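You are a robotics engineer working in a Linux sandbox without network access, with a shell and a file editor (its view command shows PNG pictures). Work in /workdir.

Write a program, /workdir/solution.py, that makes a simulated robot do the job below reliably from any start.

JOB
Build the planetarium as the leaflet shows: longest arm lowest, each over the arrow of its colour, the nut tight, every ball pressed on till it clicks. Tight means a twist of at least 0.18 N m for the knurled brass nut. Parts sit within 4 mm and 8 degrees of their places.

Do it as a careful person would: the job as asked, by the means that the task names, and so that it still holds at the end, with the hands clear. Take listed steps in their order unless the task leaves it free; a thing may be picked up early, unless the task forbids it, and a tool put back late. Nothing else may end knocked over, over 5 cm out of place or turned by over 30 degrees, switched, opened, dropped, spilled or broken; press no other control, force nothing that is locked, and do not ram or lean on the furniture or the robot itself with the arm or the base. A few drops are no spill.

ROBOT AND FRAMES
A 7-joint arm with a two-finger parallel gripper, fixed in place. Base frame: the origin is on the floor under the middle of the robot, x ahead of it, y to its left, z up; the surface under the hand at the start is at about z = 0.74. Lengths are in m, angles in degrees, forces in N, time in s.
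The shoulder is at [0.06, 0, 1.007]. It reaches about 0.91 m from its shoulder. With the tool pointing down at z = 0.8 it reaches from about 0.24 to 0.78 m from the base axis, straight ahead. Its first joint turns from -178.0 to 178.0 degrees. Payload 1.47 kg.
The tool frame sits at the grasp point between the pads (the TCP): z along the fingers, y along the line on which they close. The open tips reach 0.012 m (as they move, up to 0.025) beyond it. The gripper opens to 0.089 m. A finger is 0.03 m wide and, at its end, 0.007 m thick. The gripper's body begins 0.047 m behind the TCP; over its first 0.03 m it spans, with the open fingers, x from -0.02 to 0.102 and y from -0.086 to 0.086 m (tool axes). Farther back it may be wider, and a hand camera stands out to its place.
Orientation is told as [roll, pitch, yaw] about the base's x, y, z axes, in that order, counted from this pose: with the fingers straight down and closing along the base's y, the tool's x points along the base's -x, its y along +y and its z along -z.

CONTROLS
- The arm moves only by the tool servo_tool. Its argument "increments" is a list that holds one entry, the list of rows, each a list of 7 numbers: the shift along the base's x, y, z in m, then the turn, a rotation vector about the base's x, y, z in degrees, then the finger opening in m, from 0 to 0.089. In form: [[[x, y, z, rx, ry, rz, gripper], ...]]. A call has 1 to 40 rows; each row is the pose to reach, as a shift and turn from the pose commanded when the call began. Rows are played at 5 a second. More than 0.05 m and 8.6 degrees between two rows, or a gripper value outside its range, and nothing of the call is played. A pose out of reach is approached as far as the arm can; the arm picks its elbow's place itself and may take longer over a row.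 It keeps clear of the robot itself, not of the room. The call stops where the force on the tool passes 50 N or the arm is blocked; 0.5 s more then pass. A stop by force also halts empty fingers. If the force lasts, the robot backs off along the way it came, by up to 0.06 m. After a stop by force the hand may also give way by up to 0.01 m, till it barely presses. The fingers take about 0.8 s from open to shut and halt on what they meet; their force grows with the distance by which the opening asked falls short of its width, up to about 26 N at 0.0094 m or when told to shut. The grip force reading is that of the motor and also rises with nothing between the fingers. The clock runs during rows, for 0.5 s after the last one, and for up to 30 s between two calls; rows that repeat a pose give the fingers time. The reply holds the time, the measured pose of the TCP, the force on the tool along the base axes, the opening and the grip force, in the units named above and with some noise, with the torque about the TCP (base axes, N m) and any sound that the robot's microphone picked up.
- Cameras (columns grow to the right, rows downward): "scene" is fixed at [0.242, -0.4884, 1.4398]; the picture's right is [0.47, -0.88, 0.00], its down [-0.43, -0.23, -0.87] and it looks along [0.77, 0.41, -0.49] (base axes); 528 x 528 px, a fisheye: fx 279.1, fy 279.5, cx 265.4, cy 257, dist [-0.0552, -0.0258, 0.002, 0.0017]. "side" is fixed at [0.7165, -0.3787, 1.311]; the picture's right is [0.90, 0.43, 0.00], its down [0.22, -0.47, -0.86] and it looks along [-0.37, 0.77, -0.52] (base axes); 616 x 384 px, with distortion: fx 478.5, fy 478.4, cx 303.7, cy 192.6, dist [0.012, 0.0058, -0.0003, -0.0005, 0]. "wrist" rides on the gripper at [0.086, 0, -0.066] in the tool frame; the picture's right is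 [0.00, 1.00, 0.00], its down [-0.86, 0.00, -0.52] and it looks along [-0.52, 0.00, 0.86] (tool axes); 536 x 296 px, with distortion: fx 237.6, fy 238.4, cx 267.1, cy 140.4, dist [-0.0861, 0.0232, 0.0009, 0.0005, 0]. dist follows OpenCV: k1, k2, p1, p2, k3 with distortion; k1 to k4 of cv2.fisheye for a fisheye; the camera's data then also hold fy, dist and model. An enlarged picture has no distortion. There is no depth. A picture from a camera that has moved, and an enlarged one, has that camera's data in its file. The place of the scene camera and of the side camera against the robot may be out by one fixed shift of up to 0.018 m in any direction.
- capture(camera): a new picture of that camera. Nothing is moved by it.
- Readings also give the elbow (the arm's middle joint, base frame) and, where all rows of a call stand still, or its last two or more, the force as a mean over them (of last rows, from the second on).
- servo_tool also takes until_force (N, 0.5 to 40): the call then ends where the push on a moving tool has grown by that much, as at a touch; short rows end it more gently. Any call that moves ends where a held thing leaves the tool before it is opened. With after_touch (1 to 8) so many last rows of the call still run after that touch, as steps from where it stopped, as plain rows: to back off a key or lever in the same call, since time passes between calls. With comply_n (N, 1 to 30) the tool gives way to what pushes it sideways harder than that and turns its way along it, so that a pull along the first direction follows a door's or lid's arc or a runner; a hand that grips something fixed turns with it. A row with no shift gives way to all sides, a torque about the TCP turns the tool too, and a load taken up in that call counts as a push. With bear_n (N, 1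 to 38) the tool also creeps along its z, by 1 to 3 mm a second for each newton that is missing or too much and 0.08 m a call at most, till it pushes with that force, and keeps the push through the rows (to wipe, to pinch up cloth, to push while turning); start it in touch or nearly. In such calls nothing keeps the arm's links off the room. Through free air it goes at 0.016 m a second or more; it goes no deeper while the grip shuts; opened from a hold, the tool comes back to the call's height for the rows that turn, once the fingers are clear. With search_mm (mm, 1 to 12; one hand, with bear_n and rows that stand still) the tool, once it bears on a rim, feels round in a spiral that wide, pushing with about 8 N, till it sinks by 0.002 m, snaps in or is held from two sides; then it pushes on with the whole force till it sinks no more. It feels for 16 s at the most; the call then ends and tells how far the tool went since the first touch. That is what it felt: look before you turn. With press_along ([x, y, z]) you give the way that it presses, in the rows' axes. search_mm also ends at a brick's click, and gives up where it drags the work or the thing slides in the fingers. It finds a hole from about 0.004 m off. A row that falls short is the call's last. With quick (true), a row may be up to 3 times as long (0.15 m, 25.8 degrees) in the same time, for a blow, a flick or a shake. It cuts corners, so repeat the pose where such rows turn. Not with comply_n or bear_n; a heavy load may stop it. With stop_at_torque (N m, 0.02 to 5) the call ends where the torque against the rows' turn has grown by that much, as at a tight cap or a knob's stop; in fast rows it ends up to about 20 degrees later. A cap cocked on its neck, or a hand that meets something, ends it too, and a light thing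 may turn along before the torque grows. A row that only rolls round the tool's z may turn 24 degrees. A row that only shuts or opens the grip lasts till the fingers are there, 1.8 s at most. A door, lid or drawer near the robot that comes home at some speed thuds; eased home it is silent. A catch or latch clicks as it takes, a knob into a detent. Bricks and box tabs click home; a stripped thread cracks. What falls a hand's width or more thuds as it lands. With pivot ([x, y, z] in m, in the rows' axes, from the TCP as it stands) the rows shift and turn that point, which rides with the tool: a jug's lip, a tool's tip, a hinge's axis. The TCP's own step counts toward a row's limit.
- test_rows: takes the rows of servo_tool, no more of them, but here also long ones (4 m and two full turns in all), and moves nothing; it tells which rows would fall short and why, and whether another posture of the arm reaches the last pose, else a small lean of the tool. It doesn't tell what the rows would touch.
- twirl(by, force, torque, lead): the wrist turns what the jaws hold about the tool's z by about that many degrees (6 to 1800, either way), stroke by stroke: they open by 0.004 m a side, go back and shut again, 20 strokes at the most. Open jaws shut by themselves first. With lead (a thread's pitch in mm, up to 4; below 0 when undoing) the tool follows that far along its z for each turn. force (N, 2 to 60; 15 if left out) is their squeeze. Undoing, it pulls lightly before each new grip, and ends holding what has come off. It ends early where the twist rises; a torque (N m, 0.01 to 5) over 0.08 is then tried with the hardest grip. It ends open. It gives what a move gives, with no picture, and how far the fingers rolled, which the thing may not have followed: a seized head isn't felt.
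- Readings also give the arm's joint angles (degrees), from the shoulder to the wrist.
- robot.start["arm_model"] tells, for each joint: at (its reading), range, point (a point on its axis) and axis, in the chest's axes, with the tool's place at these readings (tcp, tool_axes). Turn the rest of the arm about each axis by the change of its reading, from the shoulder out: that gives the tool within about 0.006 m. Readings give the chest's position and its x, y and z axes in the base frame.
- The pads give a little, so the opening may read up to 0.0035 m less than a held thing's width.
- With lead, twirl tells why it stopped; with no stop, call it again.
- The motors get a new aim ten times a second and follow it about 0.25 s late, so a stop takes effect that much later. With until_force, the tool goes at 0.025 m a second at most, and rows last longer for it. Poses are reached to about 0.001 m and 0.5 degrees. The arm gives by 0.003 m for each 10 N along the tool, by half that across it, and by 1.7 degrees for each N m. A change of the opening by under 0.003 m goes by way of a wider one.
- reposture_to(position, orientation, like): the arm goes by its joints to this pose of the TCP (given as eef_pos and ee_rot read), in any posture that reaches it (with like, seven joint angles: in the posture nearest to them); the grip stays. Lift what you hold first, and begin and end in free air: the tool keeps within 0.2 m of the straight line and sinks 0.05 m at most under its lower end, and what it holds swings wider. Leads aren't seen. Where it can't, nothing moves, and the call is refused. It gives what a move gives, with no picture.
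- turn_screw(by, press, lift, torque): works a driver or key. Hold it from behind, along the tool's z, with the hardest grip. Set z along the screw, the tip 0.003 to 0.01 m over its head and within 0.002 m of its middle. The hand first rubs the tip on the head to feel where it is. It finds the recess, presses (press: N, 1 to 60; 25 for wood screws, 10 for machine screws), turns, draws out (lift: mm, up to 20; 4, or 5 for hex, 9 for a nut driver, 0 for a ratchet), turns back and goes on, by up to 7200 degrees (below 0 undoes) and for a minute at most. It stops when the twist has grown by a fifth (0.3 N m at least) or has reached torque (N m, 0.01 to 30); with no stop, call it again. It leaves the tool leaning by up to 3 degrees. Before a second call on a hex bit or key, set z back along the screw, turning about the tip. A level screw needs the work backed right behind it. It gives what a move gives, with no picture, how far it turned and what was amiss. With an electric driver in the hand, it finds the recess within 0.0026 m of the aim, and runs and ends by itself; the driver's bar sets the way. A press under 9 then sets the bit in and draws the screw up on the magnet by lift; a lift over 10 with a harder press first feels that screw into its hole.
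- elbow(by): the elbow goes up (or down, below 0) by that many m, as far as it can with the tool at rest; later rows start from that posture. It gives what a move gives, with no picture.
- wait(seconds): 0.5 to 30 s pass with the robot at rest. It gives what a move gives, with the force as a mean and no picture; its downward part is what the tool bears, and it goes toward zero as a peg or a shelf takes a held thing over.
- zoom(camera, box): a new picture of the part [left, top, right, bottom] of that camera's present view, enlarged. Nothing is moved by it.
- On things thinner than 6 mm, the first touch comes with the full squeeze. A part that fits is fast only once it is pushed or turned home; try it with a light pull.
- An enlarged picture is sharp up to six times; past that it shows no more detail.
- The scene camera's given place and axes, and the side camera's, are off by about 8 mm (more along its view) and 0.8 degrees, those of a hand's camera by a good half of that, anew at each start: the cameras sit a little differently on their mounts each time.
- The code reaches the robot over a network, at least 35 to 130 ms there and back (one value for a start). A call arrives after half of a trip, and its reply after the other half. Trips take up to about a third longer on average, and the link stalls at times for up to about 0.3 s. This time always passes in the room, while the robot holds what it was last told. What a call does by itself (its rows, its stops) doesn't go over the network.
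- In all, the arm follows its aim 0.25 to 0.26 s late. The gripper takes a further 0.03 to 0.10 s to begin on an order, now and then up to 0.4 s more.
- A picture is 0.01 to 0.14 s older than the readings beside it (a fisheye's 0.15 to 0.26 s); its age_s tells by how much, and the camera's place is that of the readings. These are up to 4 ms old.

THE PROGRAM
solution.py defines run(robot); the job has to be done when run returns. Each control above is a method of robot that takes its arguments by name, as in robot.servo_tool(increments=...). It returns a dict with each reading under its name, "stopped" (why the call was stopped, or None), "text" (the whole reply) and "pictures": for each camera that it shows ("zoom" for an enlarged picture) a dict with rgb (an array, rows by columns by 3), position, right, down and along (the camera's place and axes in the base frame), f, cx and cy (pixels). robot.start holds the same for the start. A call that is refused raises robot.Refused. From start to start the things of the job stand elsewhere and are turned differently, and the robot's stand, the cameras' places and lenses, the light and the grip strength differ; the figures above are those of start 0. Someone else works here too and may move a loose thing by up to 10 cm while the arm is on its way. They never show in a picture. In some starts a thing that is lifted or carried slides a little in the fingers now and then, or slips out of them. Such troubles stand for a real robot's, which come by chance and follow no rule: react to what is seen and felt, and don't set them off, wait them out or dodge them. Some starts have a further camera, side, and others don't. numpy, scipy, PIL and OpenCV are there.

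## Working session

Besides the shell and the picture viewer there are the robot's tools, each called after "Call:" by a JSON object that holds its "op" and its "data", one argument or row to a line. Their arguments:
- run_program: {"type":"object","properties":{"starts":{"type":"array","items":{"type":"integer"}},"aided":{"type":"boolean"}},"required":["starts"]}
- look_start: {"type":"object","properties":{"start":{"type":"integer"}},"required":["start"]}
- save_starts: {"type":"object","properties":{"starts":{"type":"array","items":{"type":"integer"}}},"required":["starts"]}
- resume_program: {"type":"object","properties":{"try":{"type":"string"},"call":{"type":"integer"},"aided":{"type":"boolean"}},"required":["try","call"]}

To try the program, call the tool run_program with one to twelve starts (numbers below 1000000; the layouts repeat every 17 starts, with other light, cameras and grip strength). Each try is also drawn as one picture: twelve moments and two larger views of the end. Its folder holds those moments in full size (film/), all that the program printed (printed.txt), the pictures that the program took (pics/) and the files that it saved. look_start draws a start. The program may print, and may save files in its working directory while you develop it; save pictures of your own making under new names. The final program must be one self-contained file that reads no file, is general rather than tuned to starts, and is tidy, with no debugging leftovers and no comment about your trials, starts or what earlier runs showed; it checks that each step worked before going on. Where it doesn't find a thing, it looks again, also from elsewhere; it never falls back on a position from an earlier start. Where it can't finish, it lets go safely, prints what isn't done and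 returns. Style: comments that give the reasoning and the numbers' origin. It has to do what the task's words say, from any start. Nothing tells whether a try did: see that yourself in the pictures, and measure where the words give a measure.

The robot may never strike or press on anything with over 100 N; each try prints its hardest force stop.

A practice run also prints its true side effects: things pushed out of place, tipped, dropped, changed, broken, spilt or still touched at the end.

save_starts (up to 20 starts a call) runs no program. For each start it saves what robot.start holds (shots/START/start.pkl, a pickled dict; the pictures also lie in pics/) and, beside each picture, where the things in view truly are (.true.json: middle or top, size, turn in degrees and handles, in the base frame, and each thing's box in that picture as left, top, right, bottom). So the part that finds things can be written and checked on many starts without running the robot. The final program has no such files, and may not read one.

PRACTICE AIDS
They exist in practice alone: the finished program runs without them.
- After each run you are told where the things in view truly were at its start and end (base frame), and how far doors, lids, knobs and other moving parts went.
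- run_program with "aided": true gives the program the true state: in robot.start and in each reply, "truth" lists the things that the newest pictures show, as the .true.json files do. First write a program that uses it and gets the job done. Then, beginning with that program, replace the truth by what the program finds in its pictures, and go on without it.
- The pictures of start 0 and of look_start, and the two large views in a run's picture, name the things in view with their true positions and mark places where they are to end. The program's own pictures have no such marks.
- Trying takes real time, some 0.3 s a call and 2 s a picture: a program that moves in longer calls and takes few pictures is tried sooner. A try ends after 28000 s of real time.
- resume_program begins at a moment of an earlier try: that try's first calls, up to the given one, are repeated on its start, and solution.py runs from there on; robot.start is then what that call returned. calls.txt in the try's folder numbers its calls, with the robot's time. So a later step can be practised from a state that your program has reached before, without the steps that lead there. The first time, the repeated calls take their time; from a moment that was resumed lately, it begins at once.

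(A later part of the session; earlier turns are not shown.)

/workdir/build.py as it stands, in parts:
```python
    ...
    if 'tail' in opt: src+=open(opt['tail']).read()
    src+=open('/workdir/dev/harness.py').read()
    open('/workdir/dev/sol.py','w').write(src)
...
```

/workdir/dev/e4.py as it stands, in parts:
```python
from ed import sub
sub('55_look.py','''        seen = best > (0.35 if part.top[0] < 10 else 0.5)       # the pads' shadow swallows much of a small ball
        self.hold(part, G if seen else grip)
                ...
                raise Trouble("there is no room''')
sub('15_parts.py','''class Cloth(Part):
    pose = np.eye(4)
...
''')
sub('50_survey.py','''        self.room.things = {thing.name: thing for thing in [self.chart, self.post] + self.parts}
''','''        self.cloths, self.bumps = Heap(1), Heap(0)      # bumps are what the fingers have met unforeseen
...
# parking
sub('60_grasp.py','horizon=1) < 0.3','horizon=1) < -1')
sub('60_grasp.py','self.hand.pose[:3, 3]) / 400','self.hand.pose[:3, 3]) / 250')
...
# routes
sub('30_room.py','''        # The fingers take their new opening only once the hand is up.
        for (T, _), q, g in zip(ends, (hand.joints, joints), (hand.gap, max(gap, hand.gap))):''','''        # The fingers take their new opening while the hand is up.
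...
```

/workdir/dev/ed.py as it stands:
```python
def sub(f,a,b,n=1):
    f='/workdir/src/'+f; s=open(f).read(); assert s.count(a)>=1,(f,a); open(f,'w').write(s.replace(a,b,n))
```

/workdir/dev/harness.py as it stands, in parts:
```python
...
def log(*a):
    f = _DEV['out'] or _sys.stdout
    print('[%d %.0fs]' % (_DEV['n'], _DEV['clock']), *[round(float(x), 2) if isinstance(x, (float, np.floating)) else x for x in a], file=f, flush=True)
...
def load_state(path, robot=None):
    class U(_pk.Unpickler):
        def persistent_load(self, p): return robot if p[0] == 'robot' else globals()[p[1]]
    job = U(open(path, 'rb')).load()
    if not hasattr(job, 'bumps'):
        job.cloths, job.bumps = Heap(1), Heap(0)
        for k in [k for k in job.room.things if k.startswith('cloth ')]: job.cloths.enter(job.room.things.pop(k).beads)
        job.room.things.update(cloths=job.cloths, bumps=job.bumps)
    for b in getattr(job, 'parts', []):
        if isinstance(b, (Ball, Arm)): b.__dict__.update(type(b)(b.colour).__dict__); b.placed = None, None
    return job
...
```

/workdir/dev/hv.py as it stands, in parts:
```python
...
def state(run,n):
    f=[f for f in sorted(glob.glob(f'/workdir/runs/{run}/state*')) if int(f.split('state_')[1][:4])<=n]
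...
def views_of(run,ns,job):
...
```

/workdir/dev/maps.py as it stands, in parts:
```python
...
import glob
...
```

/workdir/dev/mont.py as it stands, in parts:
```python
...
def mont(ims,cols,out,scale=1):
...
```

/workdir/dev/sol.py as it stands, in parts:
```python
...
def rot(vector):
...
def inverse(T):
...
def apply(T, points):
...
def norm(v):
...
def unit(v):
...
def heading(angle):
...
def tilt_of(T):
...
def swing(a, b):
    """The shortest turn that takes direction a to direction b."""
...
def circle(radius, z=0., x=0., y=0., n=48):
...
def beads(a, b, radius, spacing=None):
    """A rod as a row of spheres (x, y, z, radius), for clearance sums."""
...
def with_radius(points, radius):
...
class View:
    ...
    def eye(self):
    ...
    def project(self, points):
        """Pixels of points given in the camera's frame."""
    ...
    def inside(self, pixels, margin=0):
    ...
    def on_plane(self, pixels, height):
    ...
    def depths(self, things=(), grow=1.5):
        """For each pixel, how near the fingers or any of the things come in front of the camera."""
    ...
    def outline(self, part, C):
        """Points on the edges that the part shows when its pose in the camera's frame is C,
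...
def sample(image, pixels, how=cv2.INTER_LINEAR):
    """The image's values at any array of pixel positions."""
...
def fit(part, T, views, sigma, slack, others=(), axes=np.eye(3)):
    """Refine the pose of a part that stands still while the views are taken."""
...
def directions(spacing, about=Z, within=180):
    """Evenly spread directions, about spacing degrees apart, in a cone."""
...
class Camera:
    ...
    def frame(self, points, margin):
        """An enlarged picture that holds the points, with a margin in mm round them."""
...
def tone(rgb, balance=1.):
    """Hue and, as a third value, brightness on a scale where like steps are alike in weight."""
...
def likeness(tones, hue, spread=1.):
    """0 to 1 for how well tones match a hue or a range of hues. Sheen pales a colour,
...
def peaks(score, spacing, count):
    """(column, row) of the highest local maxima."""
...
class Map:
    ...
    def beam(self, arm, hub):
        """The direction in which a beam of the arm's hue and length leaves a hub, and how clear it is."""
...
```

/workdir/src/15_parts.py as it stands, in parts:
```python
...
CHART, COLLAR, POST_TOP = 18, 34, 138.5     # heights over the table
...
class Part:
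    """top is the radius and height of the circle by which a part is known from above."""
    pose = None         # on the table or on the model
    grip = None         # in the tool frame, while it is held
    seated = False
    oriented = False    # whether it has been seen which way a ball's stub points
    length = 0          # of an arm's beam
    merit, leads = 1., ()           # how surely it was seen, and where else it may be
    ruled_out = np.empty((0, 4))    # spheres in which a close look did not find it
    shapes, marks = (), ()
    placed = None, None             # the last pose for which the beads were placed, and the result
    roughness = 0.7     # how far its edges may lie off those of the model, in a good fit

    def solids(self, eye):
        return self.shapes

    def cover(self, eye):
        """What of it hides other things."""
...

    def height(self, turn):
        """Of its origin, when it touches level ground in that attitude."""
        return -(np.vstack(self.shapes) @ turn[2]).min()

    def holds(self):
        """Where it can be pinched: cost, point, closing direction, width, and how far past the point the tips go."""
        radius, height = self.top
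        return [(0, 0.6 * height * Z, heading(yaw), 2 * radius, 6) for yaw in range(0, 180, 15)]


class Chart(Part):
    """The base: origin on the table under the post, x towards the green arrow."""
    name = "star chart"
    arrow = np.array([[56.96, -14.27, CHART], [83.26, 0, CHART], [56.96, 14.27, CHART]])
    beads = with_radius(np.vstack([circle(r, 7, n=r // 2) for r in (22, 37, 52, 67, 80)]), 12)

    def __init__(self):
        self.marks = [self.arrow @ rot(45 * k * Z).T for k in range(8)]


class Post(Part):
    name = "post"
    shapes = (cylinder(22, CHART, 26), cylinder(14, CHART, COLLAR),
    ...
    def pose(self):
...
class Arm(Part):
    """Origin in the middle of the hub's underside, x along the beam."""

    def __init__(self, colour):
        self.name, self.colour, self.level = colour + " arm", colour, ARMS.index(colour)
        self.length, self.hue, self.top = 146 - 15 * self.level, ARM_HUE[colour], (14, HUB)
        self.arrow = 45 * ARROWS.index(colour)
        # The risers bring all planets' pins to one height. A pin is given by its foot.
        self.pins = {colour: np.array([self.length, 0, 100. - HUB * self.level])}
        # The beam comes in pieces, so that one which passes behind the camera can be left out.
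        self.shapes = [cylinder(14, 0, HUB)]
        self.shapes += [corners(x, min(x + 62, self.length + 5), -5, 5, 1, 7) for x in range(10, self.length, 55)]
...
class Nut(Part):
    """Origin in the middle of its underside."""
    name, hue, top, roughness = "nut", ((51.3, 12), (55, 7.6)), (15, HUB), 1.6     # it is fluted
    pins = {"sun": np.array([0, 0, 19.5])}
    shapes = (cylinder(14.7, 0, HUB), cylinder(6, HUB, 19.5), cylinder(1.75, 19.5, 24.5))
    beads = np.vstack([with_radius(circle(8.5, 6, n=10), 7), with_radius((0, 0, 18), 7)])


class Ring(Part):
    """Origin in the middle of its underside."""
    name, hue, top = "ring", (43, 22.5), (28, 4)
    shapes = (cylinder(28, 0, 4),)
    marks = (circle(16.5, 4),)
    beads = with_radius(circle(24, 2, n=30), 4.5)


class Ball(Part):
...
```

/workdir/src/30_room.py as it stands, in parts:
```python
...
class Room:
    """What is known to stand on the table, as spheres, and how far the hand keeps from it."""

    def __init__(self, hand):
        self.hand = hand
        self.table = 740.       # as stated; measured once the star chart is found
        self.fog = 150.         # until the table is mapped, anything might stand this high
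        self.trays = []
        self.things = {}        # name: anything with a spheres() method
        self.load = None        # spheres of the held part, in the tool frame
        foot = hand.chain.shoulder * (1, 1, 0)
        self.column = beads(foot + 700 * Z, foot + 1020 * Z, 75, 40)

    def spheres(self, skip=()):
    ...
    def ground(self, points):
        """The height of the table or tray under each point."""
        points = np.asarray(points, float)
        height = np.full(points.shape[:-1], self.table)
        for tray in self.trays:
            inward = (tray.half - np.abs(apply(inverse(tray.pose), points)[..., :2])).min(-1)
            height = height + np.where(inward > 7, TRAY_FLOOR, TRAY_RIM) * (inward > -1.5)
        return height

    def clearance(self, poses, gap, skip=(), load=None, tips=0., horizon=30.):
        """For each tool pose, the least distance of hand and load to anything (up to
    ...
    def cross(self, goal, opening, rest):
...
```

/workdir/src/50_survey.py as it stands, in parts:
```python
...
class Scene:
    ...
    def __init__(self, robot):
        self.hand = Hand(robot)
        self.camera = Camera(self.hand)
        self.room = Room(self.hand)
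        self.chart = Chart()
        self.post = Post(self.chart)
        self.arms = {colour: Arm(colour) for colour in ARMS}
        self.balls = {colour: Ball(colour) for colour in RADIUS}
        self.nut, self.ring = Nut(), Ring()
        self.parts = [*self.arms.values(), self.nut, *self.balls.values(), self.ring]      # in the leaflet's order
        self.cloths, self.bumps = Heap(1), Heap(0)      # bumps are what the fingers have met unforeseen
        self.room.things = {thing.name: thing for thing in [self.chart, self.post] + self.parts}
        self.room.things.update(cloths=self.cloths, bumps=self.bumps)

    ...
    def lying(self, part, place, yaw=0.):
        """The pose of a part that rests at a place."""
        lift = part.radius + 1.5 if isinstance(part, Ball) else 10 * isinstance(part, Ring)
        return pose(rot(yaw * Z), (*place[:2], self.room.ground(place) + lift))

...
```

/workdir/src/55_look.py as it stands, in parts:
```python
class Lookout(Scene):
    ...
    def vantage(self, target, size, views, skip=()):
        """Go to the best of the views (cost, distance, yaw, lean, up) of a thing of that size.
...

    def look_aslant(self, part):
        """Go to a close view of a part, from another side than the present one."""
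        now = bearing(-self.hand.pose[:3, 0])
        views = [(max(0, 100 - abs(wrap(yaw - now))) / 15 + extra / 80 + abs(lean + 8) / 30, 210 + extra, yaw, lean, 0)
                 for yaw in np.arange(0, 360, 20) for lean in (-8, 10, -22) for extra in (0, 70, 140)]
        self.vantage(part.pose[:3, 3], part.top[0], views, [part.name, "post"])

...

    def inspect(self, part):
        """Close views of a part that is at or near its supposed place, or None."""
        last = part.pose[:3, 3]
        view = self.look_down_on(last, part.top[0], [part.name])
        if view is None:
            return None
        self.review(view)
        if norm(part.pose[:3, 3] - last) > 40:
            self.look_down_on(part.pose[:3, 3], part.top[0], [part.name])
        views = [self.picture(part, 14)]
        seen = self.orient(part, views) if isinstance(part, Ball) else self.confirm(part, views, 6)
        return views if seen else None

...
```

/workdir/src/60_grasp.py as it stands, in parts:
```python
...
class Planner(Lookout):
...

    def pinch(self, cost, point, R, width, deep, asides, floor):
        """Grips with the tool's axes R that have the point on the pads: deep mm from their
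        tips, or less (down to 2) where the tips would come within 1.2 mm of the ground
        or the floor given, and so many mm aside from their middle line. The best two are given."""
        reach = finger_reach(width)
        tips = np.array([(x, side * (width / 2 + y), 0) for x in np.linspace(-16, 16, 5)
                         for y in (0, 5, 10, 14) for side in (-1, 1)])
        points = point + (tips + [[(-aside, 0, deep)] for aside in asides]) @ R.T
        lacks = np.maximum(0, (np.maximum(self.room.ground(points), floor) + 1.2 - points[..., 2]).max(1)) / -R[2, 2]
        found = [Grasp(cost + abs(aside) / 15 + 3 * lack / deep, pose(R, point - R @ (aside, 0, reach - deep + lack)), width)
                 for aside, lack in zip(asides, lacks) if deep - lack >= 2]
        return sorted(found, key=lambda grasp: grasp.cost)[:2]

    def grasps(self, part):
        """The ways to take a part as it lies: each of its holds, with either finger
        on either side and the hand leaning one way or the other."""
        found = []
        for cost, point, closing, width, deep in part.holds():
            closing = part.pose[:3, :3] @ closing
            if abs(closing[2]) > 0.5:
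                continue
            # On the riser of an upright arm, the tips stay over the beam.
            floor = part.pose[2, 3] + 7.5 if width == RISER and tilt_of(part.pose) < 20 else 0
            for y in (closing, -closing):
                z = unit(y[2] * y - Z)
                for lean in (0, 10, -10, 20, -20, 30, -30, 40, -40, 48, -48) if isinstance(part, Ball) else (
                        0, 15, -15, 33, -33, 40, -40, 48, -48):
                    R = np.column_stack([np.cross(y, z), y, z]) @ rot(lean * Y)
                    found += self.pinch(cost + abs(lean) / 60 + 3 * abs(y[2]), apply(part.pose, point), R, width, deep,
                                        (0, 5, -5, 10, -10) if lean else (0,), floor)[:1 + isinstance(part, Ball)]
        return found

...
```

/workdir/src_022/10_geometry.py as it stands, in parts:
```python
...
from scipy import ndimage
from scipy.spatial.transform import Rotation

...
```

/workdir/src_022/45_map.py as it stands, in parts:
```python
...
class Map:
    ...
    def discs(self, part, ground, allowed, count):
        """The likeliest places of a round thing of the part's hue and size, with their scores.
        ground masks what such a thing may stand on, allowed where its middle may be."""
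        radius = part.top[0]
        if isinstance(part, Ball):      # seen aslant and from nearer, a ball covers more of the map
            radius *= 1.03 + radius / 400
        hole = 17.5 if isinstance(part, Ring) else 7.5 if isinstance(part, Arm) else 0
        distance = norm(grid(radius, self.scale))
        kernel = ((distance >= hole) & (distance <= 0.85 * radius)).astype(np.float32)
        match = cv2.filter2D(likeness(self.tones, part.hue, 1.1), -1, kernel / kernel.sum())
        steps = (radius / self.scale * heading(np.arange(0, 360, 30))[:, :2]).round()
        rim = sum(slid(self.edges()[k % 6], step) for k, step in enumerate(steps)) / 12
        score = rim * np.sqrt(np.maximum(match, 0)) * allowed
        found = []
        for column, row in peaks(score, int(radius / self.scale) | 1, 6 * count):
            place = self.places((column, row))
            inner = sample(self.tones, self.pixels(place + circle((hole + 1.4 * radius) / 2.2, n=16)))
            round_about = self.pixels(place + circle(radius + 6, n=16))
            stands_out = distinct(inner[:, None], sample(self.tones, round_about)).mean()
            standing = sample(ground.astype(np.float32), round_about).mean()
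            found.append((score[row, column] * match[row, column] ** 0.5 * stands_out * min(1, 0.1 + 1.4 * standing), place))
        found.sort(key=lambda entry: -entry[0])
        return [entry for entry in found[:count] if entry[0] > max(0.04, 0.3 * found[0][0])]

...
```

View /workdir/v/a.png

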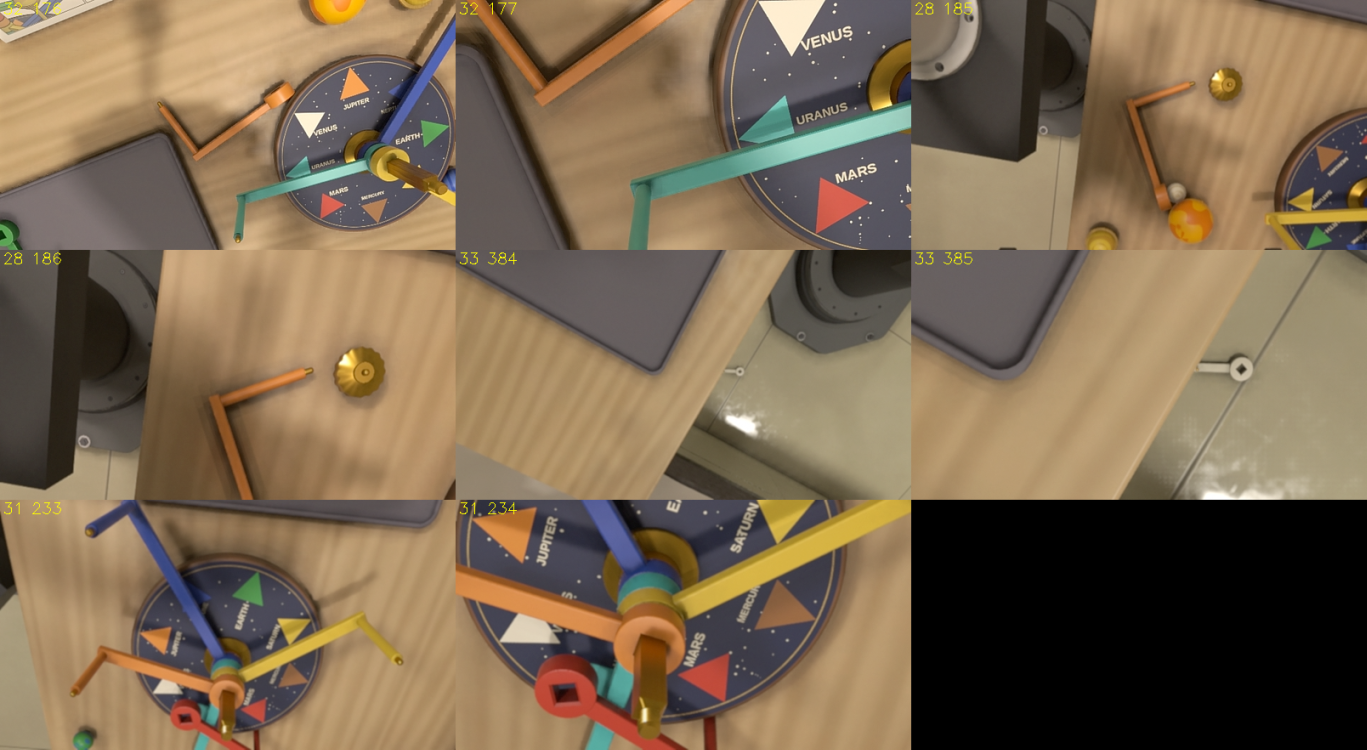

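```bash
cd /workdir/dev; cat raw.py; python3 raw.py 019_start33 376 381 | cut -c1-220; grep -e "found" -e calibrated ../runs/019_start33/out.txt | head -22 | cut -c1-90; cat t3.py; python3 t3.py 33 >/dev/null
```

```text
from sol import *
import sys,pickle
f=open('/workdir/runs/%s/log.pkl'%sys.argv[1],'rb'); a,b=map(int,sys.argv[2:4])
while True:
    try: n,name,k,d=pickle.load(f)
    except EOFError: break
    if n>b: break
    if n>=a:
        if isinstance(d,str): print(n,name,d[:100]); continue
        if 'eef_pos' in d: print(n,name[:6],'t%.1f'%d['clock'],np.round(1000*np.array(d['eef_pos'])),np.round(d['ee_rot']),'F',d['force'],'gap %.1f'%(1000*d['finger_gap']),d['grip_force'],len(k['increments'][0]) if 'increments' in k else '',(d['stopped'] or '')[:50],d['text'].partition('heard:')[2][:14].split('\n')[0])
        elif name!='zoom': print(n,name,d['text'][:160])
376 servo_ t634.0 [302. 442. 791.] [ 0. 15. 90.] F [-0.6, 0.0, -0.1] gap 42.0 0.0 4  
377 servo_ t636.1 [302. 443. 769.] [ 0. 15. 90.] F [-2.1, 0.0, -0.8] gap 42.0 0.0 7  
378 servo_ t637.5 [302. 443. 769.] [ 0. 15. 90.] F [0.3, 0.0, 0.3] gap 28.1 27.8 3  
379 servo_ t639.2 [302. 443. 812.] [ 0. 15. 90.] F [0.2, -0.2, -0.1] gap 16.0 0.0 5  
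380 servo_ t640.6 [302. 443. 811.] [ 0. 15. 90.] F [0.0, -0.3, 0.5] gap 16.0 0.1 6 stopped in row 1: the held thing left the tool; th  thud
381 wait t642.2 [302. 443. 811.] [ 0. 15. 90.] F [-0.2, 0.0, 0.4] gap 16.0 0.1   
[31 37s] calibrated 0.99 [548.9   17.98 740.05] 148.76 [ 0.26 -1.77  1.51]
[76 73s] found blue arm [439.11 213.92 746.72] -11.56 0.74
[76 73s] found teal arm [385.02 192.98 746.63] 90.14 0.74
[76 73s] found yellow arm [654.58 291.1  740.13] 63.18 0.79
[76 73s] found orange arm [606.12 502.23 739.66] -6.14 0.72
[76 73s] found red arm [422.24 409.84 746.99] -2.38 0.81
[76 73s] found green arm [565.26 416.81 746.7 ] -90.19 0.82
[76 73s] found white arm [301.98 436.85 740.48] -109.84 0.69
[76 73s] found brown arm [550.12 294.08 746.02] -152.3 0.75
[76 73s] found ring [ 508.93 -355.19  756.49] 0.0 0.88
[76 73s] found sun [ 530.03 -279.41  772.76] 0.0 0.94
[76 73s] found nut [379.01 -62.25 740.35] -0.0 0.93
[76 73s] found teal planet [ 631.35 -142.17  754.57] 0.0 0.96
[76 73s] found orange planet [ 421.71 -276.89  767.45] -0.0 0.83
[76 73s] found red planet [ 472.68 -276.25  756.71] 0.0 0.97
[76 73s] found blue planet [ 343.62 -140.97  753.93] 0.0 0.86
[76 73s] found white planet [ 400.78 -386.29  758.49] 0.0 0.87
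[76 73s] found brown planet [ 630.   -381.63  749.7 ] 0.0 0.78
[76 73s] found yellow planet [ 419.05 -443.61  757.4 ] -0.0 0.57
[76 73s] found green planet [ 564.22 -424.73  752.44] 0.0 0.66
[76 73s] found moon [ 375.59 -742.95  748.04] 0.0 0.47
[485 716s] TROUBLE white arm it was not found
from maps import *
import sol,sys
L=sol.log; sol.log=lambda *a:None
ims=[]
for s in map(int,sys.argv[1:]):
    sc=mapped(s)
    m=sc.merge(scene_of(s).views)
    img=rgb_of(m).copy()
    for p in sc.spots: cv2.circle(img,tuple(int(v) for v in m.pixels(p)),2,(255,255,255),-1)
    for x,y,z,r in sc.room.spheres(): cv2.circle(img,tuple(int(v) for v in m.pixels((x,y))),int(r/1.5),(0,0,255) if z>760 else (255,0,0),1)
    ims.append(cv2.resize(img,None,fx=.6,fy=.6,interpolation=cv2.INTER_AREA))
h=max(i.shape[0] for i in ims)
cv2.imwrite('../v/a.png',np.hstack([np.pad(i,((0,h-i.shape[0]),(0,0),(0,0))) for i in ims]))
```

View /workdir/v/a.png

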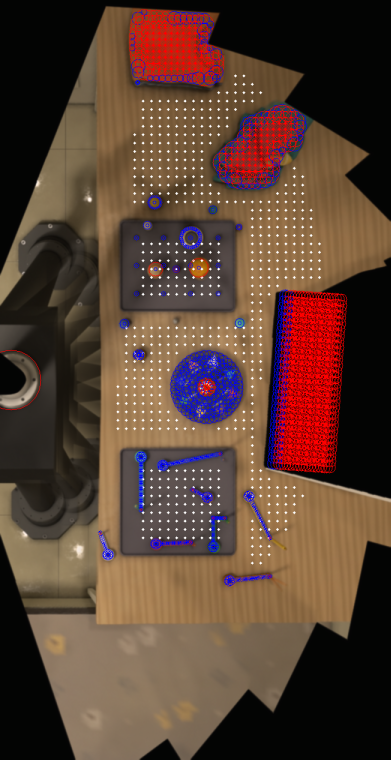

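```bash
cd /workdir/dev; cat > e5.py <<'EOF'
from ed import sub
sub('15_parts.py','''    oriented = False    # whether it has been seen which way a ball's stub points
''','''    oriented = False    # whether it has been seen which way a ball's stub points
    tumbled = False     # whether it may have fallen or been knocked, and so lie in any attitude
    ups = (Z,)          # roughly which of its directions may point up when it lies on level ground
    graze = 1.2         # how far the fingertips keep off the ground when they take it
''')
sub('15_parts.py','''    def holds(self):
        """Where it can be pinched''','''    def attitudes(self):
        """The turns in which it rests: near each of the ups, the one with its middle lowest."""
        body = np.vstack(self.shapes) - self.beads[:, :3].mean(0)
        cones = [directions(1.5, up, 27) for up in self.ups[1:]]
        return [np.eye(3)] + [swing(cone[(body @ cone.T).min(0).argmax()], Z) for cone in cones]

    def holds(self):
        """Where it can be pinched''')
sub('15_parts.py','''    """Origin in the middle of the hub's underside, x along the beam."""
''','''    """Origin in the middle of the hub's underside, x along the beam."""
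    ups = (Z, Y, -Y, -Z)
''')
sub('15_parts.py','''    pins = {"sun": np.array([0, 0, 19.5])}
''','''    pins, ups = {"sun": np.array([0, 0, 19.5])}, (Z, X, X - Z)
''')
sub('15_parts.py','''    beads = with_radius(circle(24, 2, n=30), 4.5)
''','''    beads = with_radius(circle(24, 2, n=30), 4.5)
    graze = 0           # lying flat, it leaves the pads little to hold
''')
sub('15_parts.py','with_radius(np.vstack([circle(r, 7, n=r // 2) for r in (22, 37, 52, 67, 80)]), 12)','with_radius(np.vstack([circle(r, 4, n=r // 2) for r in (22, 37, 52, 67, 80)]), 12)')
sub('15_parts.py','''        return [(0, 0.6 * height * Z, heading(yaw), 2 * radius, 6) for yaw in range(0, 180, 15)]''','''        return [(6 * abs(way @ self.pose[2, :3]), 0.6 * height * Z, way, 2 * radius, 6) for way in self.diameters()]

    def diameters(self):
        """Directions across a round part's axis, in its own frame, starting from the level one."""
        up = self.pose[2, :3]
        turns = range(0, 180, 15) if norm(up[:2]) < 0.17 else (0, 8, -8, 20, -20)
        return [rot(turn * Z) @ unit(np.cross(Z, up) + 1e-6 * X) for turn in turns]''')
sub('60_grasp.py','def pinch(self, cost, point, R, width, deep, asides, floor):','def pinch(self, cost, point, R, width, deep, asides, floor, graze):')
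sub('60_grasp.py','''        tips, or less (down to 2) where the tips would come within 1.2 mm of the ground
        or the floor given, and so many''','''        tips, or less (down to 2) where the tips would come within graze of the ground
        or the floor given, and so many''')
sub('60_grasp.py','floor) + 1.2 - points','floor) + graze - points')
sub('60_grasp.py','if lean else (0,), floor)[:1','if lean else (0,), floor, part.graze)[:1')
sub('30_room.py','''    def __init__(self, hand):
        self.hand = hand
''','''    def __init__(self, hand, chart):
        self.hand, self.chart = hand, chart
''')
sub('30_room.py','''        """The height of the table or tray under each point."""''','''        """The height of the table, tray or chart under each point."""''')
sub('30_room.py','''        return height

''','''        if self.chart.pose is not None:
            height = height + CHART * (norm(points[..., :2] - self.chart.pose[:2, 3]) < 91)
        return height

''')
sub('50_survey.py','''        self.room = Room(self.hand)
        self.chart = Chart()
''','''        self.chart = Chart()
        self.room = Room(self.hand, self.chart)
''')
sub('50_survey.py','''        lift = part.radius + 1.5 if isinstance(part, Ball) else 10 * isinstance(part, Ring)
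''','''        lift = part.radius + 1.5 if isinstance(part, Ball) else 10 * (isinstance(part, Ring) and not part.tumbled)
''')
open('/workdir/src/47_tumble.py','w').write('''

# ------------------------------------------------------------------ parts in any attitude

class Tint:
    """Where views show stripes and spots of a part's hue, apart from the things that are known."""

    def __init__(self, part, views, others, room):
        self.part, self.room, self.images = part, room, {}
        self.middle = part.beads[:, :3].mean(0) * (1, 0, 0) + 5 * Z if isinstance(part, Arm) else part.beads[0, :3]
        self.points = np.unique(part.beads[:, :3].round() * (1, 1, 1), axis=0)[::1 + len(part.beads) // 40]
        size = np.median(part.beads[:, 3]) if not isinstance(part, Ball) else part.radius
        for view in views:
            zoom = view.f / norm(view.on_plane(np.array([view.width, view.height]) / 2, room.table) - view.eye[:3, 3])
            free = view.depths(others) > 1e3
            tones = tone(cv2.blur(view.rgb, (2, 2)), view.source.balance)
            like = likeness(tones, part.hue, 1.2) * free
            if isinstance(part, Ring):      # it has the wood's hue, but is lighter
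                like *= np.clip(tones[..., 2] - cv2.GaussianBlur(tones[..., 2], (0, 0), 20 * zoom), 0, 1)
            fine, wide = (cv2.GaussianBlur(like.astype(np.float32), (0, 0), k * size * zoom) for k in (0.55, 2.5))
            self.images[view] = np.dstack([fine - wide, free]).astype(np.float32)

    def score(self, turns, places):
        """How well the part covers the tint, for poses given by its turn and the place of its middle.
        It can't be in the ground, and it lies on it more often than not."""
        points = (self.points - self.middle) @ turns.transpose(0, 2, 1) + places[:, None]
        total = np.zeros((len(places), 2))
        for view, image in self.images.items():
            near = view.inside(view.pixels(places), -40)
            pixels = view.pixels(points[near])
            values = sample(image, pixels)
            shown = values[..., 1] * view.inside(pixels)
            total[near] += np.column_stack([(values[..., 0] * shown).sum(1), shown.sum(1)])
        over = (points[..., 2] - self.room.ground(points[:, ::4]).min(1, keepdims=True)).min(1) - self.part.beads[:, 3].min()
        return total[:, 0] / (total[:, 1] + 0.3 * len(self.points)) - np.maximum(0.0007 * over, -0.01 * (over + 3))

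    def guesses(self, count):
        """The likeliest poses, all different, with their scores."""
        part = self.part
        spots = [(image[row, column, 0], view, np.array([column, row])) for view, image in self.images.items()
                 for column, row in peaks(image[..., 0].copy(), 7, 25)]
        spots.sort(key=lambda spot: -spot[0])
        yaws = np.arange(0, 360, 6 if isinstance(part, Arm) else 20 if isinstance(part, Nut) else 360)
        turns, places = [], []
        for attitude, (_, view, pixel) in product(part.attitudes(), spots[:40]):
            height = part.height(attitude) + attitude[2] @ self.middle
            # Near the model it may hang on a beam.
            ground = view.on_plane(pixel, self.room.table)
            for extra in (0, 18, 40, 65, 90) if norm(ground - self.room.chart.pose[:3, 3]) < 170 else (3,):
                turns += list(rot(yaws[:, None] * Z) @ attitude)
                places += [view.on_plane(pixel, self.room.table + height + extra)] * len(yaws)
        if not turns:
            return []
        turns, places = np.array(turns), np.array(places)
        scores, found = self.score(turns, places), []
        marks = np.array([self.middle, *getattr(part, "pins", {}).values()]) - self.middle
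        marks = marks @ turns.transpose(0, 2, 1) + places[:, None]
        for _ in range(count):
            best = scores.argmax()
            found.append(self.refine(turns[best], places[best]))
            scores[norm(marks - marks[best]).max(1) < 8 + part.length / 6] = -np.inf
        return sorted(found, key=lambda entry: -entry[0])

    def refine(self, turn, place):
        """A random search round a pose, ever narrower."""
        random = np.random.default_rng(0)
        for spread in 0.8 ** np.arange(9):
            steps = random.normal(size=(250, 6)) * spread * (random.random((250, 6)) < 0.6)
            steps[0] = 0
            turns, places = rot(10 * steps[:, 3:] * isinstance(self.part, Arm)) @ turn, place + 6 * steps[:, :3]
            scores = self.score(turns, places)
            turn, place = turns[scores.argmax()], places[scores.argmax()]
        return scores.max(), pose(turn, place - turn @ self.middle)
''')
sub('55_look.py','''    def inspect(self, part):''','''    def rummage(self, part, views):
        """(merit, pose) for the ways in which a part may lie in the views, in any attitude, the best first."""
        others, found = self.others(part), []
        part.oriented = False
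        guesses = Tint(part, views, [thing for thing in others if thing.merit > 0.4], self.room).guesses(
            24 if isinstance(part, Nut) else 10)
        for score, T in guesses:
            if score > max(0.08, 0.5 * guesses[0][0]) and not (norm(part.ruled_out[:, :3] - T[:3, 3]) < 5).any():
                seen = [view for view in views if view.inside(view.pixels(apply(T, part.beads[:, :3]))).mean() > 0.5]
                for slack in (4, 2):
                    T, share = fit(part, T, seen[-3:], (3, 3, 3, 5, 5, 5), slack, others)
                log("   guess", part.name, T[:3, 3], tilt_of(T), "score", score, "share", share)
                found.append((share * min(score / 0.3, 1.5) ** 0.3, T))
        return sorted(found, key=lambda entry: -entry[0])

    def untangle(self, part, view):
        """Find a part that may lie anyhow in a view, and measure it from two more sides. The views, or None."""
        views = [view]
        for least in (0.3, 0.3, 0.55):
            if len(views) > 1 or least < 0.5:
                found = self.rummage(part, views)
            if not found or found[0][0] < least:
                return None
            part.pose = found[0][1]
            if least < 0.5:
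                self.look_aslant(part, 260)
                views.append(self.camera.frame(part.spheres()[:, :3], 30))
        log("untangled", part.name, found[0][0], part.pose[:3, 3], tilt_of(part.pose))
        part.merit, part.tumbled = 1., False
        return views

    def inspect(self, part):''')
sub('55_look.py','''            if len(views) > 1 or least < 0.5:
                found = self.rummage(part, views)
''','''            found = self.rummage(part, views)
''')
sub('55_look.py','''    def look_aslant(self, part):''','''    def look_aslant(self, part, distance=210):''')
sub('55_look.py','210 + extra, yaw, lean, 0)','distance + extra, yaw, lean, 0)')
sub('55_look.py','''        self.vantage(part.pose[:3, 3], part.top[0], views, [part.name, "post"])''','''        self.vantage(part.spheres()[:, :3].mean(0), part.top[0], views, [part.name, "post"])''')
EOF
python3 e5.py; cd ..; python3 - <<'EOF'
s=open('/workdir/dev/harness.py').read()
s=s.replace("    for b in getattr(job, 'parts', []):","    job.room.chart = job.chart; job.chart.placed = None, None\n    for b in getattr(job, 'parts', []):")
open('/workdir/dev/harness.py','w').write(s)
EOF
python3 build.py offline; cd dev; cat > t_r.py <<'EOF'
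from hv import *
from mont import mont
import time
def draw(v,part,T,c=(0,255,0),im=None):
    if im is None: im=(255*(v.rgb[...,::-1]/255.)**.8).astype(np.uint8).copy()
    C=inverse(v.eye)@T; p,nn=v.outline(part,C)
    for u in v.project(apply(C,p)): cv2.circle(im,tuple(int(x) for x in u.round()),0,c,-1)
    return im
if __name__=='__main__':
  ims=[]
  for run,ns,name in (('018_start32',[176],'orange arm'),('019_start28',[185],'orange arm'),('018_start31',[233],'red arm')):
    j=state(run,ns[0]); j.__class__=Job; part=j.room.things[name]; vs=views_of(run,ns,j)
    t=time.time(); f=j.rummage(part,vs); print(time.time()-t)
    ti=Tint(part,vs,j.others(part),j.room)
    ims+=[draw(vs[0],part,f[0][1]) if f else vs[0].rgb, cv2.cvtColor(np.clip(128+200*ti.images[vs[0]][...,0],0,255).astype(np.uint8),cv2.COLOR_GRAY2BGR)]
  mont(ims,2,'/workdir/v/a.png',1.2)
EOF
python3 t_r.py
```

```text
[0 0s]    guess orange arm [609.26 102.65 759.42] 99.88 score 0.3 share 0.61
[0 0s]    guess orange arm [581.24 194.5  737.5 ] 8.25 score 0.28 share 0.41
[0 0s]    guess orange arm [609.74  97.01 758.94] 138.39 score 0.27 share 0.71
[0 0s]    guess orange arm [609.93  90.38 737.62] 8.07 score 0.27 share 0.52
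[0 0s]    guess orange arm [628.47  78.99 750.86] 146.24 score 0.24 share 0.28
[0 0s]    guess orange arm [581.09 205.21 769.36] 159.49 score 0.24 share 0.39
[0 0s]    guess orange arm [679.3  227.72 753.33] 97.03 score 0.23 share 0.58
[0 0s]    guess orange arm [590.33 193.98 753.49] 72.21 score 0.22 share 0.52
[0 0s]    guess orange arm [579.21 186.58 756.55] 95.42 score 0.22 share 0.33
[0 0s]    guess orange arm [618.57 105.44 771.3 ] 97.49 score 0.21 share 0.43
2.865851640701294
[0 0s]    guess orange arm [385.05   3.9  737.25] 11.05 score 0.26 share 0.32
[0 0s]    guess orange arm [448.18 -66.63 740.43] 24.34 score 0.22 share 0.4
[0 0s]    guess orange arm [446.31 -71.78 738.44] 5.13 score 0.22 share 0.48
[0 0s]    guess orange arm [266.33 -41.64 771.26] 155.76 score 0.21 share 0.6
[0 0s]    guess orange arm [275.82 -47.04 737.84] 11.7 score 0.21 share 0.39
[0 0s]    guess orange arm [282.53 -74.57 782.45] 80.79 score 0.2 share 0.49
[0 0s]    guess orange arm [ 351.98 -181.86  751.07] 147.99 score 0.2 share 0.53
[0 0s]    guess orange arm [435.7  -59.1  761.78] 87.25 score 0.19 share 0.49
[0 0s]    guess orange arm [ 335.84 -175.57  736.74] 5.67 score 0.18 share 0.36
[0 0s]    guess orange arm [439.8  -68.57 750.13] 144.58 score 0.18 share 0.4
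2.1499202251434326
[0 0s]    guess red arm [355.09 252.02 759.2 ] 87.18 score 0.28 share 0.41
[0 0s]    guess red arm [347.31 256.3  749.79] 6.46 score 0.26 share 0.32
[0 0s]    guess red arm [460.13 267.79 744.98] 56.88 score 0.26 share 0.62
[0 0s]    guess red arm [430.74 234.05 768.43] 22.95 score 0.25 share 0.45
[0 0s]    guess red arm [382.99 332.11 785.47] 90.88 score 0.25 share 0.5
[0 0s]    guess red arm [382.21 242.36 737.74] 7.3 score 0.24 share 0.38
[0 0s]    guess red arm [391.09 327.88 773.08] 93.77 score 0.24 share 0.5
[0 0s]    guess red arm [463.14 269.16 747.18] 67.33 score 0.23 share 0.57
[0 0s]    guess red arm [330.2  278.44 816.69] 151.45 score 0.22 share 0.0
[0 0s]    guess red arm [472.44 259.32 757.71] 93.95 score 0.21 share 0.44
1.5126149654388428
```

View /workdir/v/a.png

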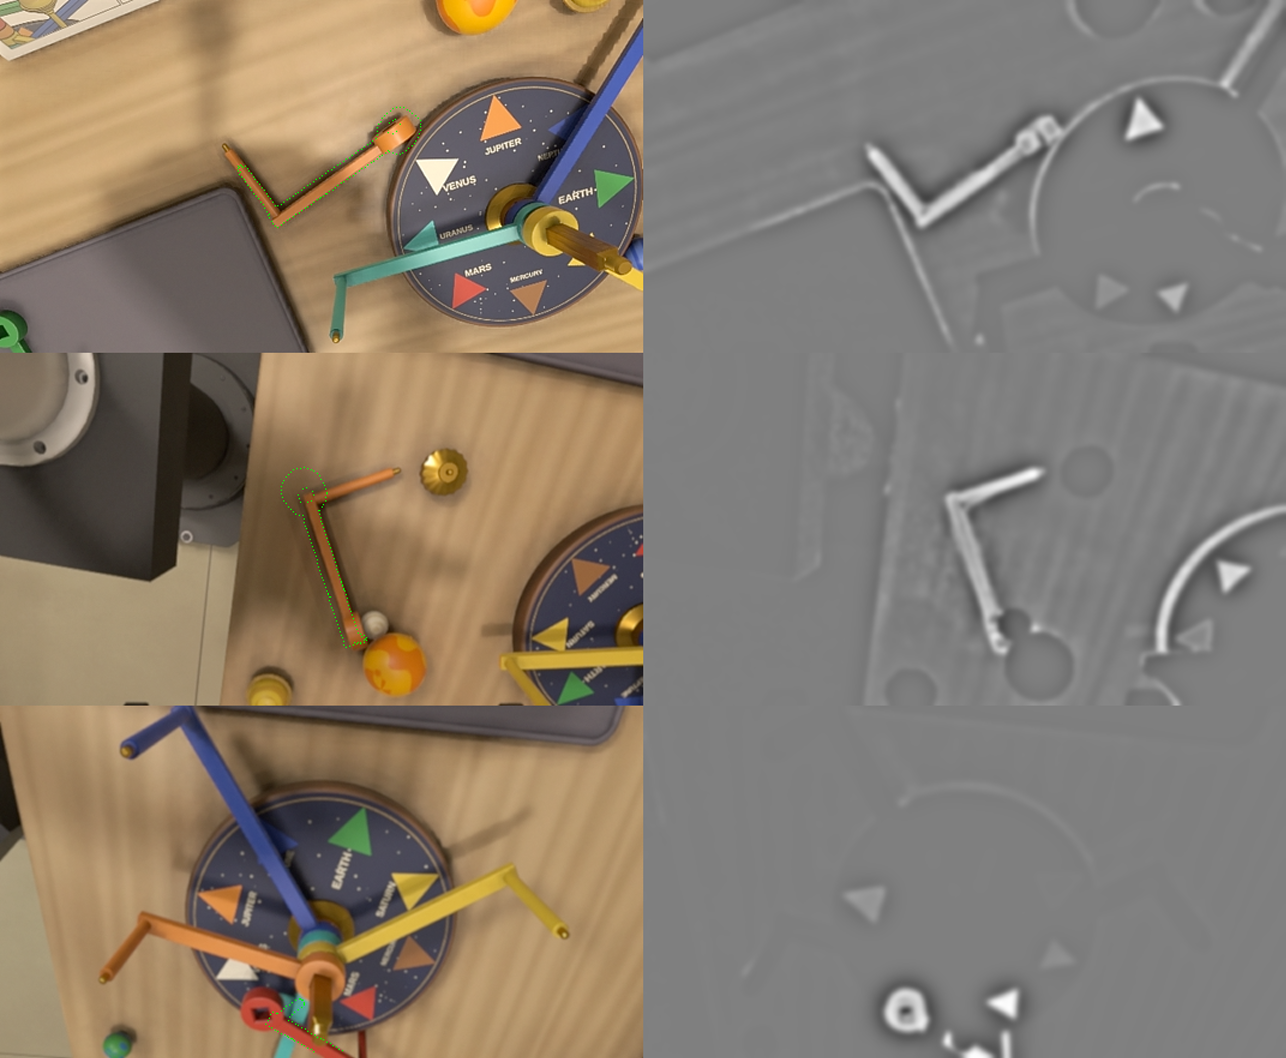

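```bash
cd /workdir/dev; cat > e6.py <<'EOF'
from ed import sub
sub('10_geometry.py','from scipy.spatial.transform','from scipy.spatial import ConvexHull\nfrom scipy.spatial.transform')
sub('15_parts.py','''    def attitudes(self):''','''    def skin(self):
        """Points spread evenly and in no order over its surface, and the normals there."""
        hulls, random = [ConvexHull(solid) for solid in self.shapes], np.random.default_rng(0)
        faces = np.vstack([hull.points[hull.simplices] for hull in hulls])
        areas = norm(np.cross(faces[:, 1] - faces[:, 0], faces[:, 2] - faces[:, 0]))
        chosen = random.choice(len(faces), 500, p=areas / areas.sum())
        points = (random.dirichlet((1, 1, 1), 500)[..., None] * faces[chosen]).sum(1)
        normals = np.vstack([hull.equations[:, :3] for hull in hulls])[chosen]
        outer = np.all([((points + normals / 2) @ hull.equations[:, :3].T + hull.equations[:, 3]).max(1) > 0 for hull in hulls], 0)
        outer &= norm(points[:, :2]) >= self.hole
        return points[outer], normals[outer]

    def attitudes(self):''')
sub('15_parts.py','''    length = 0          # of an arm's beam
''','''    length, hole = 0, 0             # of an arm's beam; the radius of the opening through it
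''')
sub('15_parts.py','''    ups = (Z, Y, -Y, -Z)
''','''    ups, hole = (Z, Y, -Y, -Z), 6.5
''')
sub('15_parts.py','''    name, hue, top = "ring", (43, 22.5), (28, 4)
''','''    name, hue, top, hole = "ring", (43, 22.5), (28, 4), 16.5
''')
sub('45_map.py','''        hole = 17.5 if isinstance(part, Ring) else 7.5 if isinstance(part, Arm) else 0
''','''        hole = part.hole + 1 if part.hole else 0
''')
sub('15_parts.py','''    def height(self, turn):
        return max(self.radius''','''    def skin(self):
        normals = np.random.default_rng(0).permutation(directions(14))
        return self.radius * normals, normals

    def height(self, turn):
        return max(self.radius''')
sub('15_parts.py','''for k in range(8)]
''','''for k in range(8)]

    def cover(self, eye):
        return self.marks
''')
open('/workdir/src/47_tumble.py','w').write('''

# ------------------------------------------------------------------ parts in any attitude

class Tint:
    """Where views show a part's hue, apart from the things that are known, and which poses explain that."""

    def __init__(self, part, views, others, room):
        self.part, self.room, self.images = part, room, {}
        points, self.normals = part.skin()
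        self.middle = np.array([part.length / 2, 0, part.top[1] / 3])
        self.points = points - self.middle
        for view in views:
            zoom = view.f / norm(view.on_plane(np.array([view.width, view.height]) / 2, room.table) - view.eye[:3, 3])
            free = view.depths(others, 1) > 1e3
            tones = tone(cv2.blur(view.rgb, (2, 2)), view.source.balance)
            like = np.float32(np.minimum(1, 1.4 * likeness(tones, part.hue, 1.2)) * free)
            if isinstance(part, Ring):      # it has the wood's hue, but is lighter
                like *= np.clip(tones[..., 2] - cv2.GaussianBlur(tones[..., 2], (0, 0), 20 * zoom), 0, 1)
            # What has the hue all round, like a cloth, counts for nothing.
            like = (like - 0.25 - 0.75 * cv2.GaussianBlur(like, (0, 0), (12 + part.top[0] / 2) * zoom)) * free
            self.images[view] = [cv2.GaussianBlur(like, (0, 0), blur * zoom) for blur in (2.5, 0.8)]

    def score(self, turns, places, fine):
        """The tint summed over the area that the part covers in the views, up to about 0.6, for poses given
        by its turn and the place of its middle. It can't be in the ground, and mostly lies on it."""
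        count = 300 if fine else 70
        points = self.points[:count] @ turns.transpose(0, 2, 1) + places[:, None]
        total, shown = np.zeros(len(places)), np.zeros(len(places))
        for view, images in self.images.items():
            near = view.inside(view.pixels(places), -20)
            pixels = view.pixels(points[near])
            facing = (unit(view.eye[:3, 3] - places[near])[:, None] @ turns[near])[:, 0] @ self.normals[:count].T
            inside = view.inside(pixels)
            total[near] += 4 * (sample(images[fine], pixels) * np.maximum(facing, 0) * inside).mean(1)
            shown[near] += inside.mean(1)
        over = (points[:, ::3, 2] - self.room.ground(points[:, ::3])).min(1)
        return total / np.maximum(shown, 1) - np.maximum(0.0006 * over, -0.01 * (over + 2))

    def guesses(self, count):
        """The likeliest poses, all different, with their scores."""
        part, room, spots = self.part, self.room, []
        for view, (coarse, _) in self.images.items():
            places = view.on_plane(np.argwhere(coarse > 0.05)[:, ::-1], room.table)
            order = np.argsort(-coarse[coarse > 0.05])
            order = order[np.unique((places[order] / 4.5).round(), axis=0, return_index=True)[1]]
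            spots += [(value, view, place) for value, place in zip(coarse[coarse > 0.05][order], places[order])]
        yaws = np.arange(0, 360, 6 if isinstance(part, Arm) else 20 if isinstance(part, Nut) else 360)
        attitudes, found = part.attitudes(), []
        turns = np.vstack([rot(yaws[:, None] * Z) @ attitude for attitude in attitudes])
        heights = np.repeat([part.height(R) + R[2] @ self.middle for R in attitudes], len(yaws))
        for _, view, place in sorted(spots, key=lambda spot: -spot[0])[:160]:
            ray = (view.eye[:3, 3] - place) / (view.eye[2, 3] - room.table)
            # Near the model it may hang on a beam.
            for extra in (0, 18, 40, 65, 90) if norm(place - room.chart.pose[:3, 3]) < 150 else (4,):
                places = place + (heights + extra)[:, None] * ray
                found.append((self.score(turns, places, False), turns, places))
        if not found:
            return []
        scores, turns, places = map(np.concatenate, zip(*found))
        marks = np.array([0 * Z, *getattr(part, "pins", {}).values()]) - self.middle
        marks, found = marks @ turns.transpose(0, 2, 1) + places[:, None], []
        for _ in range(count):
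            best = scores.argmax()
            found.append(self.refine(turns[best], places[best]))
            scores[norm(marks - marks[best]).max(1) < 8 + part.length / 5] = -np.inf
        return sorted(found, key=lambda entry: -entry[0])

    def refine(self, turn, place):
        """A random search round a pose, ever narrower."""
        random = np.random.default_rng(0)
        for spread in 0.82 ** np.arange(14):
            steps = random.normal(size=(120, 6)) * spread * (random.random((120, 6)) < 0.5)
            steps[0] = 0
            turns, places = turn @ rot(12 * steps[:, 3:]), place + 6 * steps[:, :3]
            scores = self.score(turns, places, int(spread < 0.5))
            turn, place = turns[scores.argmax()], places[scores.argmax()]
        return scores.max(), pose(turn, place - turn @ self.middle)
''')
sub('55_look.py','''            if score > max(0.08, 0.5 * guesses[0][0]) and''','''            if score > max(0.05, 0.7 * guesses[0][0]) and''')
sub('55_look.py','''                for slack in (4, 2):
                    T, share = fit(part, T, seen[-3:], (3, 3, 3, 5, 5, 5), slack, others)
''','''                T, share = fit(part, T, seen[-3:], (2, 2, 2, 4, 4, 4), 2.5, others)
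''')
sub('55_look.py','share * min(score / 0.3, 1.5) ** 0.3, T','share * score / 0.35, T')
EOF
python3 e6.py; cd ..; python3 build.py offline; cd dev; python3 t_r.py
```

```text
[0 0s]    guess orange arm [605.51 100.7  751.33] 85.69 score 0.48 share 0.89
6.186254978179932Traceback (most recent call last):
  File "/workdir/dev/t_r.py", line 15, in <module>
    ims+=[draw(vs[0],part,f[0][1]) if f else vs[0].rgb, cv2.cvtColor(np.clip(128+200*ti.images[vs[0]][...,0],0,255).astype(np.uint8),cv2.COLOR_GRAY2BGR)]
                                                                                     ~~~~~~~~~~~~~~~~^^^^^^^
TypeError: list indices must be integers or slices, not tuple
```

View /workdir/v/a.png

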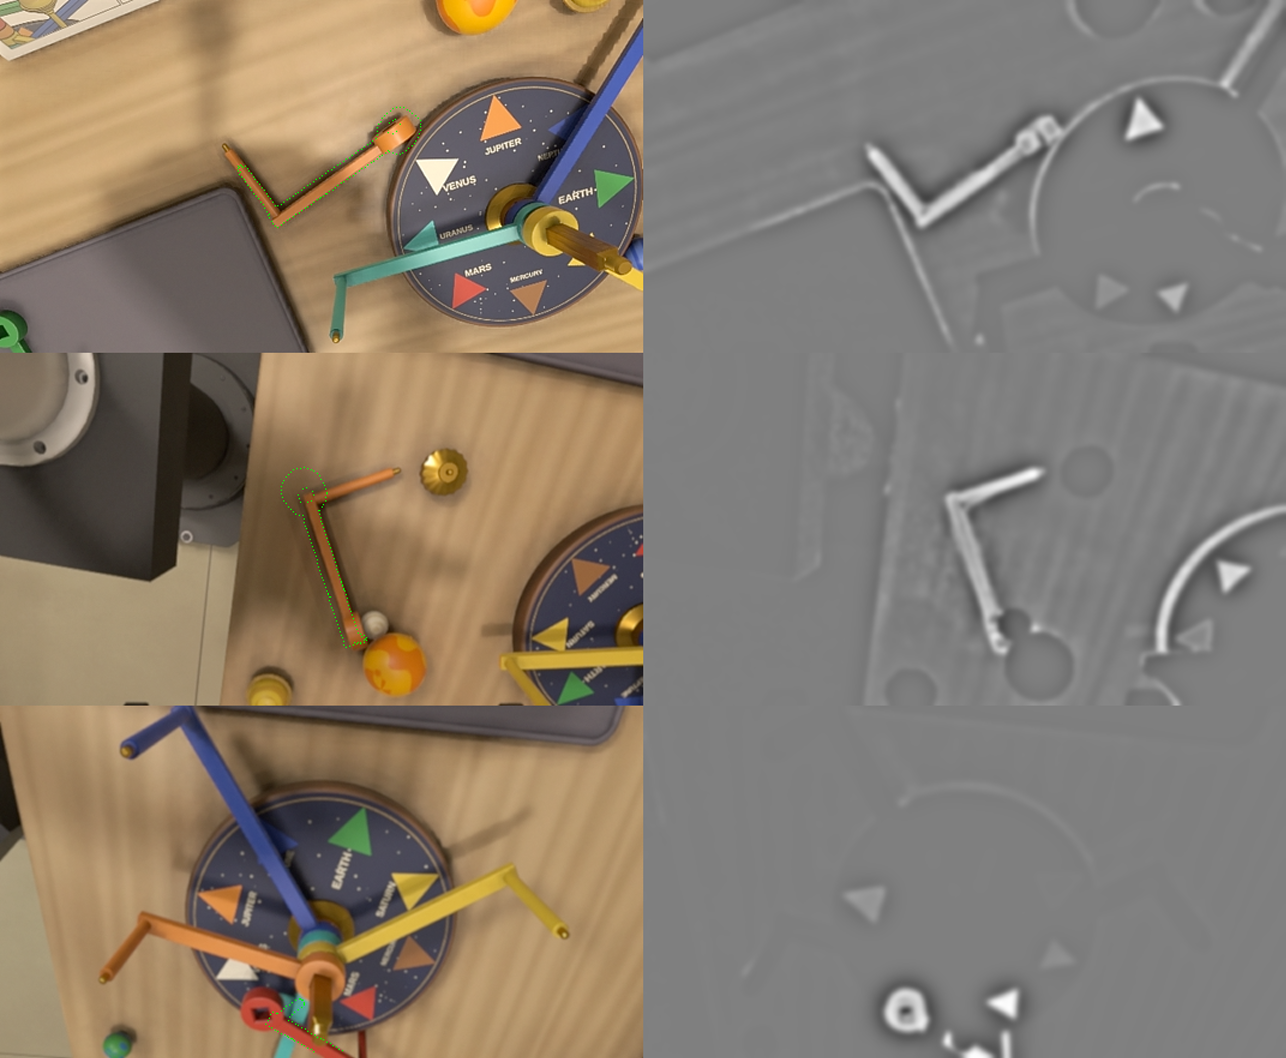

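```bash
cd /workdir/dev; sed -i 's/ti.images\[vs\[0\]\]\[...,0\]/ti.images[vs[0]][1]/' t_r.py; python3 t_r.py
```

```text
[0 0s]    guess orange arm [605.51 100.7  751.33] 85.69 score 0.48 share 0.89
5.46155309677124
[0 0s]    guess orange arm [ 319.56 -138.74  750.53] 57.59 score 0.38 share 0.65
[0 0s]    guess orange arm [ 319.56 -138.72  751.24] 57.59 score 0.38 share 0.64
4.264880180358887
[0 0s]    guess red arm [348.64 266.6  774.23] 122.68 score 0.37 share 0.7
[0 0s]    guess red arm [426.6  263.72 761.45] 9.89 score 0.35 share 0.31
[0 0s]    guess red arm [424.64 258.66 755.42] 7.74 score 0.34 share 0.39
[0 0s]    guess red arm [428.58 280.91 773.75] 79.56 score 0.31 share 0.25
[0 0s]    guess red arm [345.79 256.23 769.78] 162.39 score 0.31 share 0.41
[0 0s]    guess red arm [348.59 258.08 771.23] 148.94 score 0.31 share 0.55
[0 0s]    guess red arm [348.   257.84 771.47] 66.22 score 0.27 share 0.56
7.486368179321289
```

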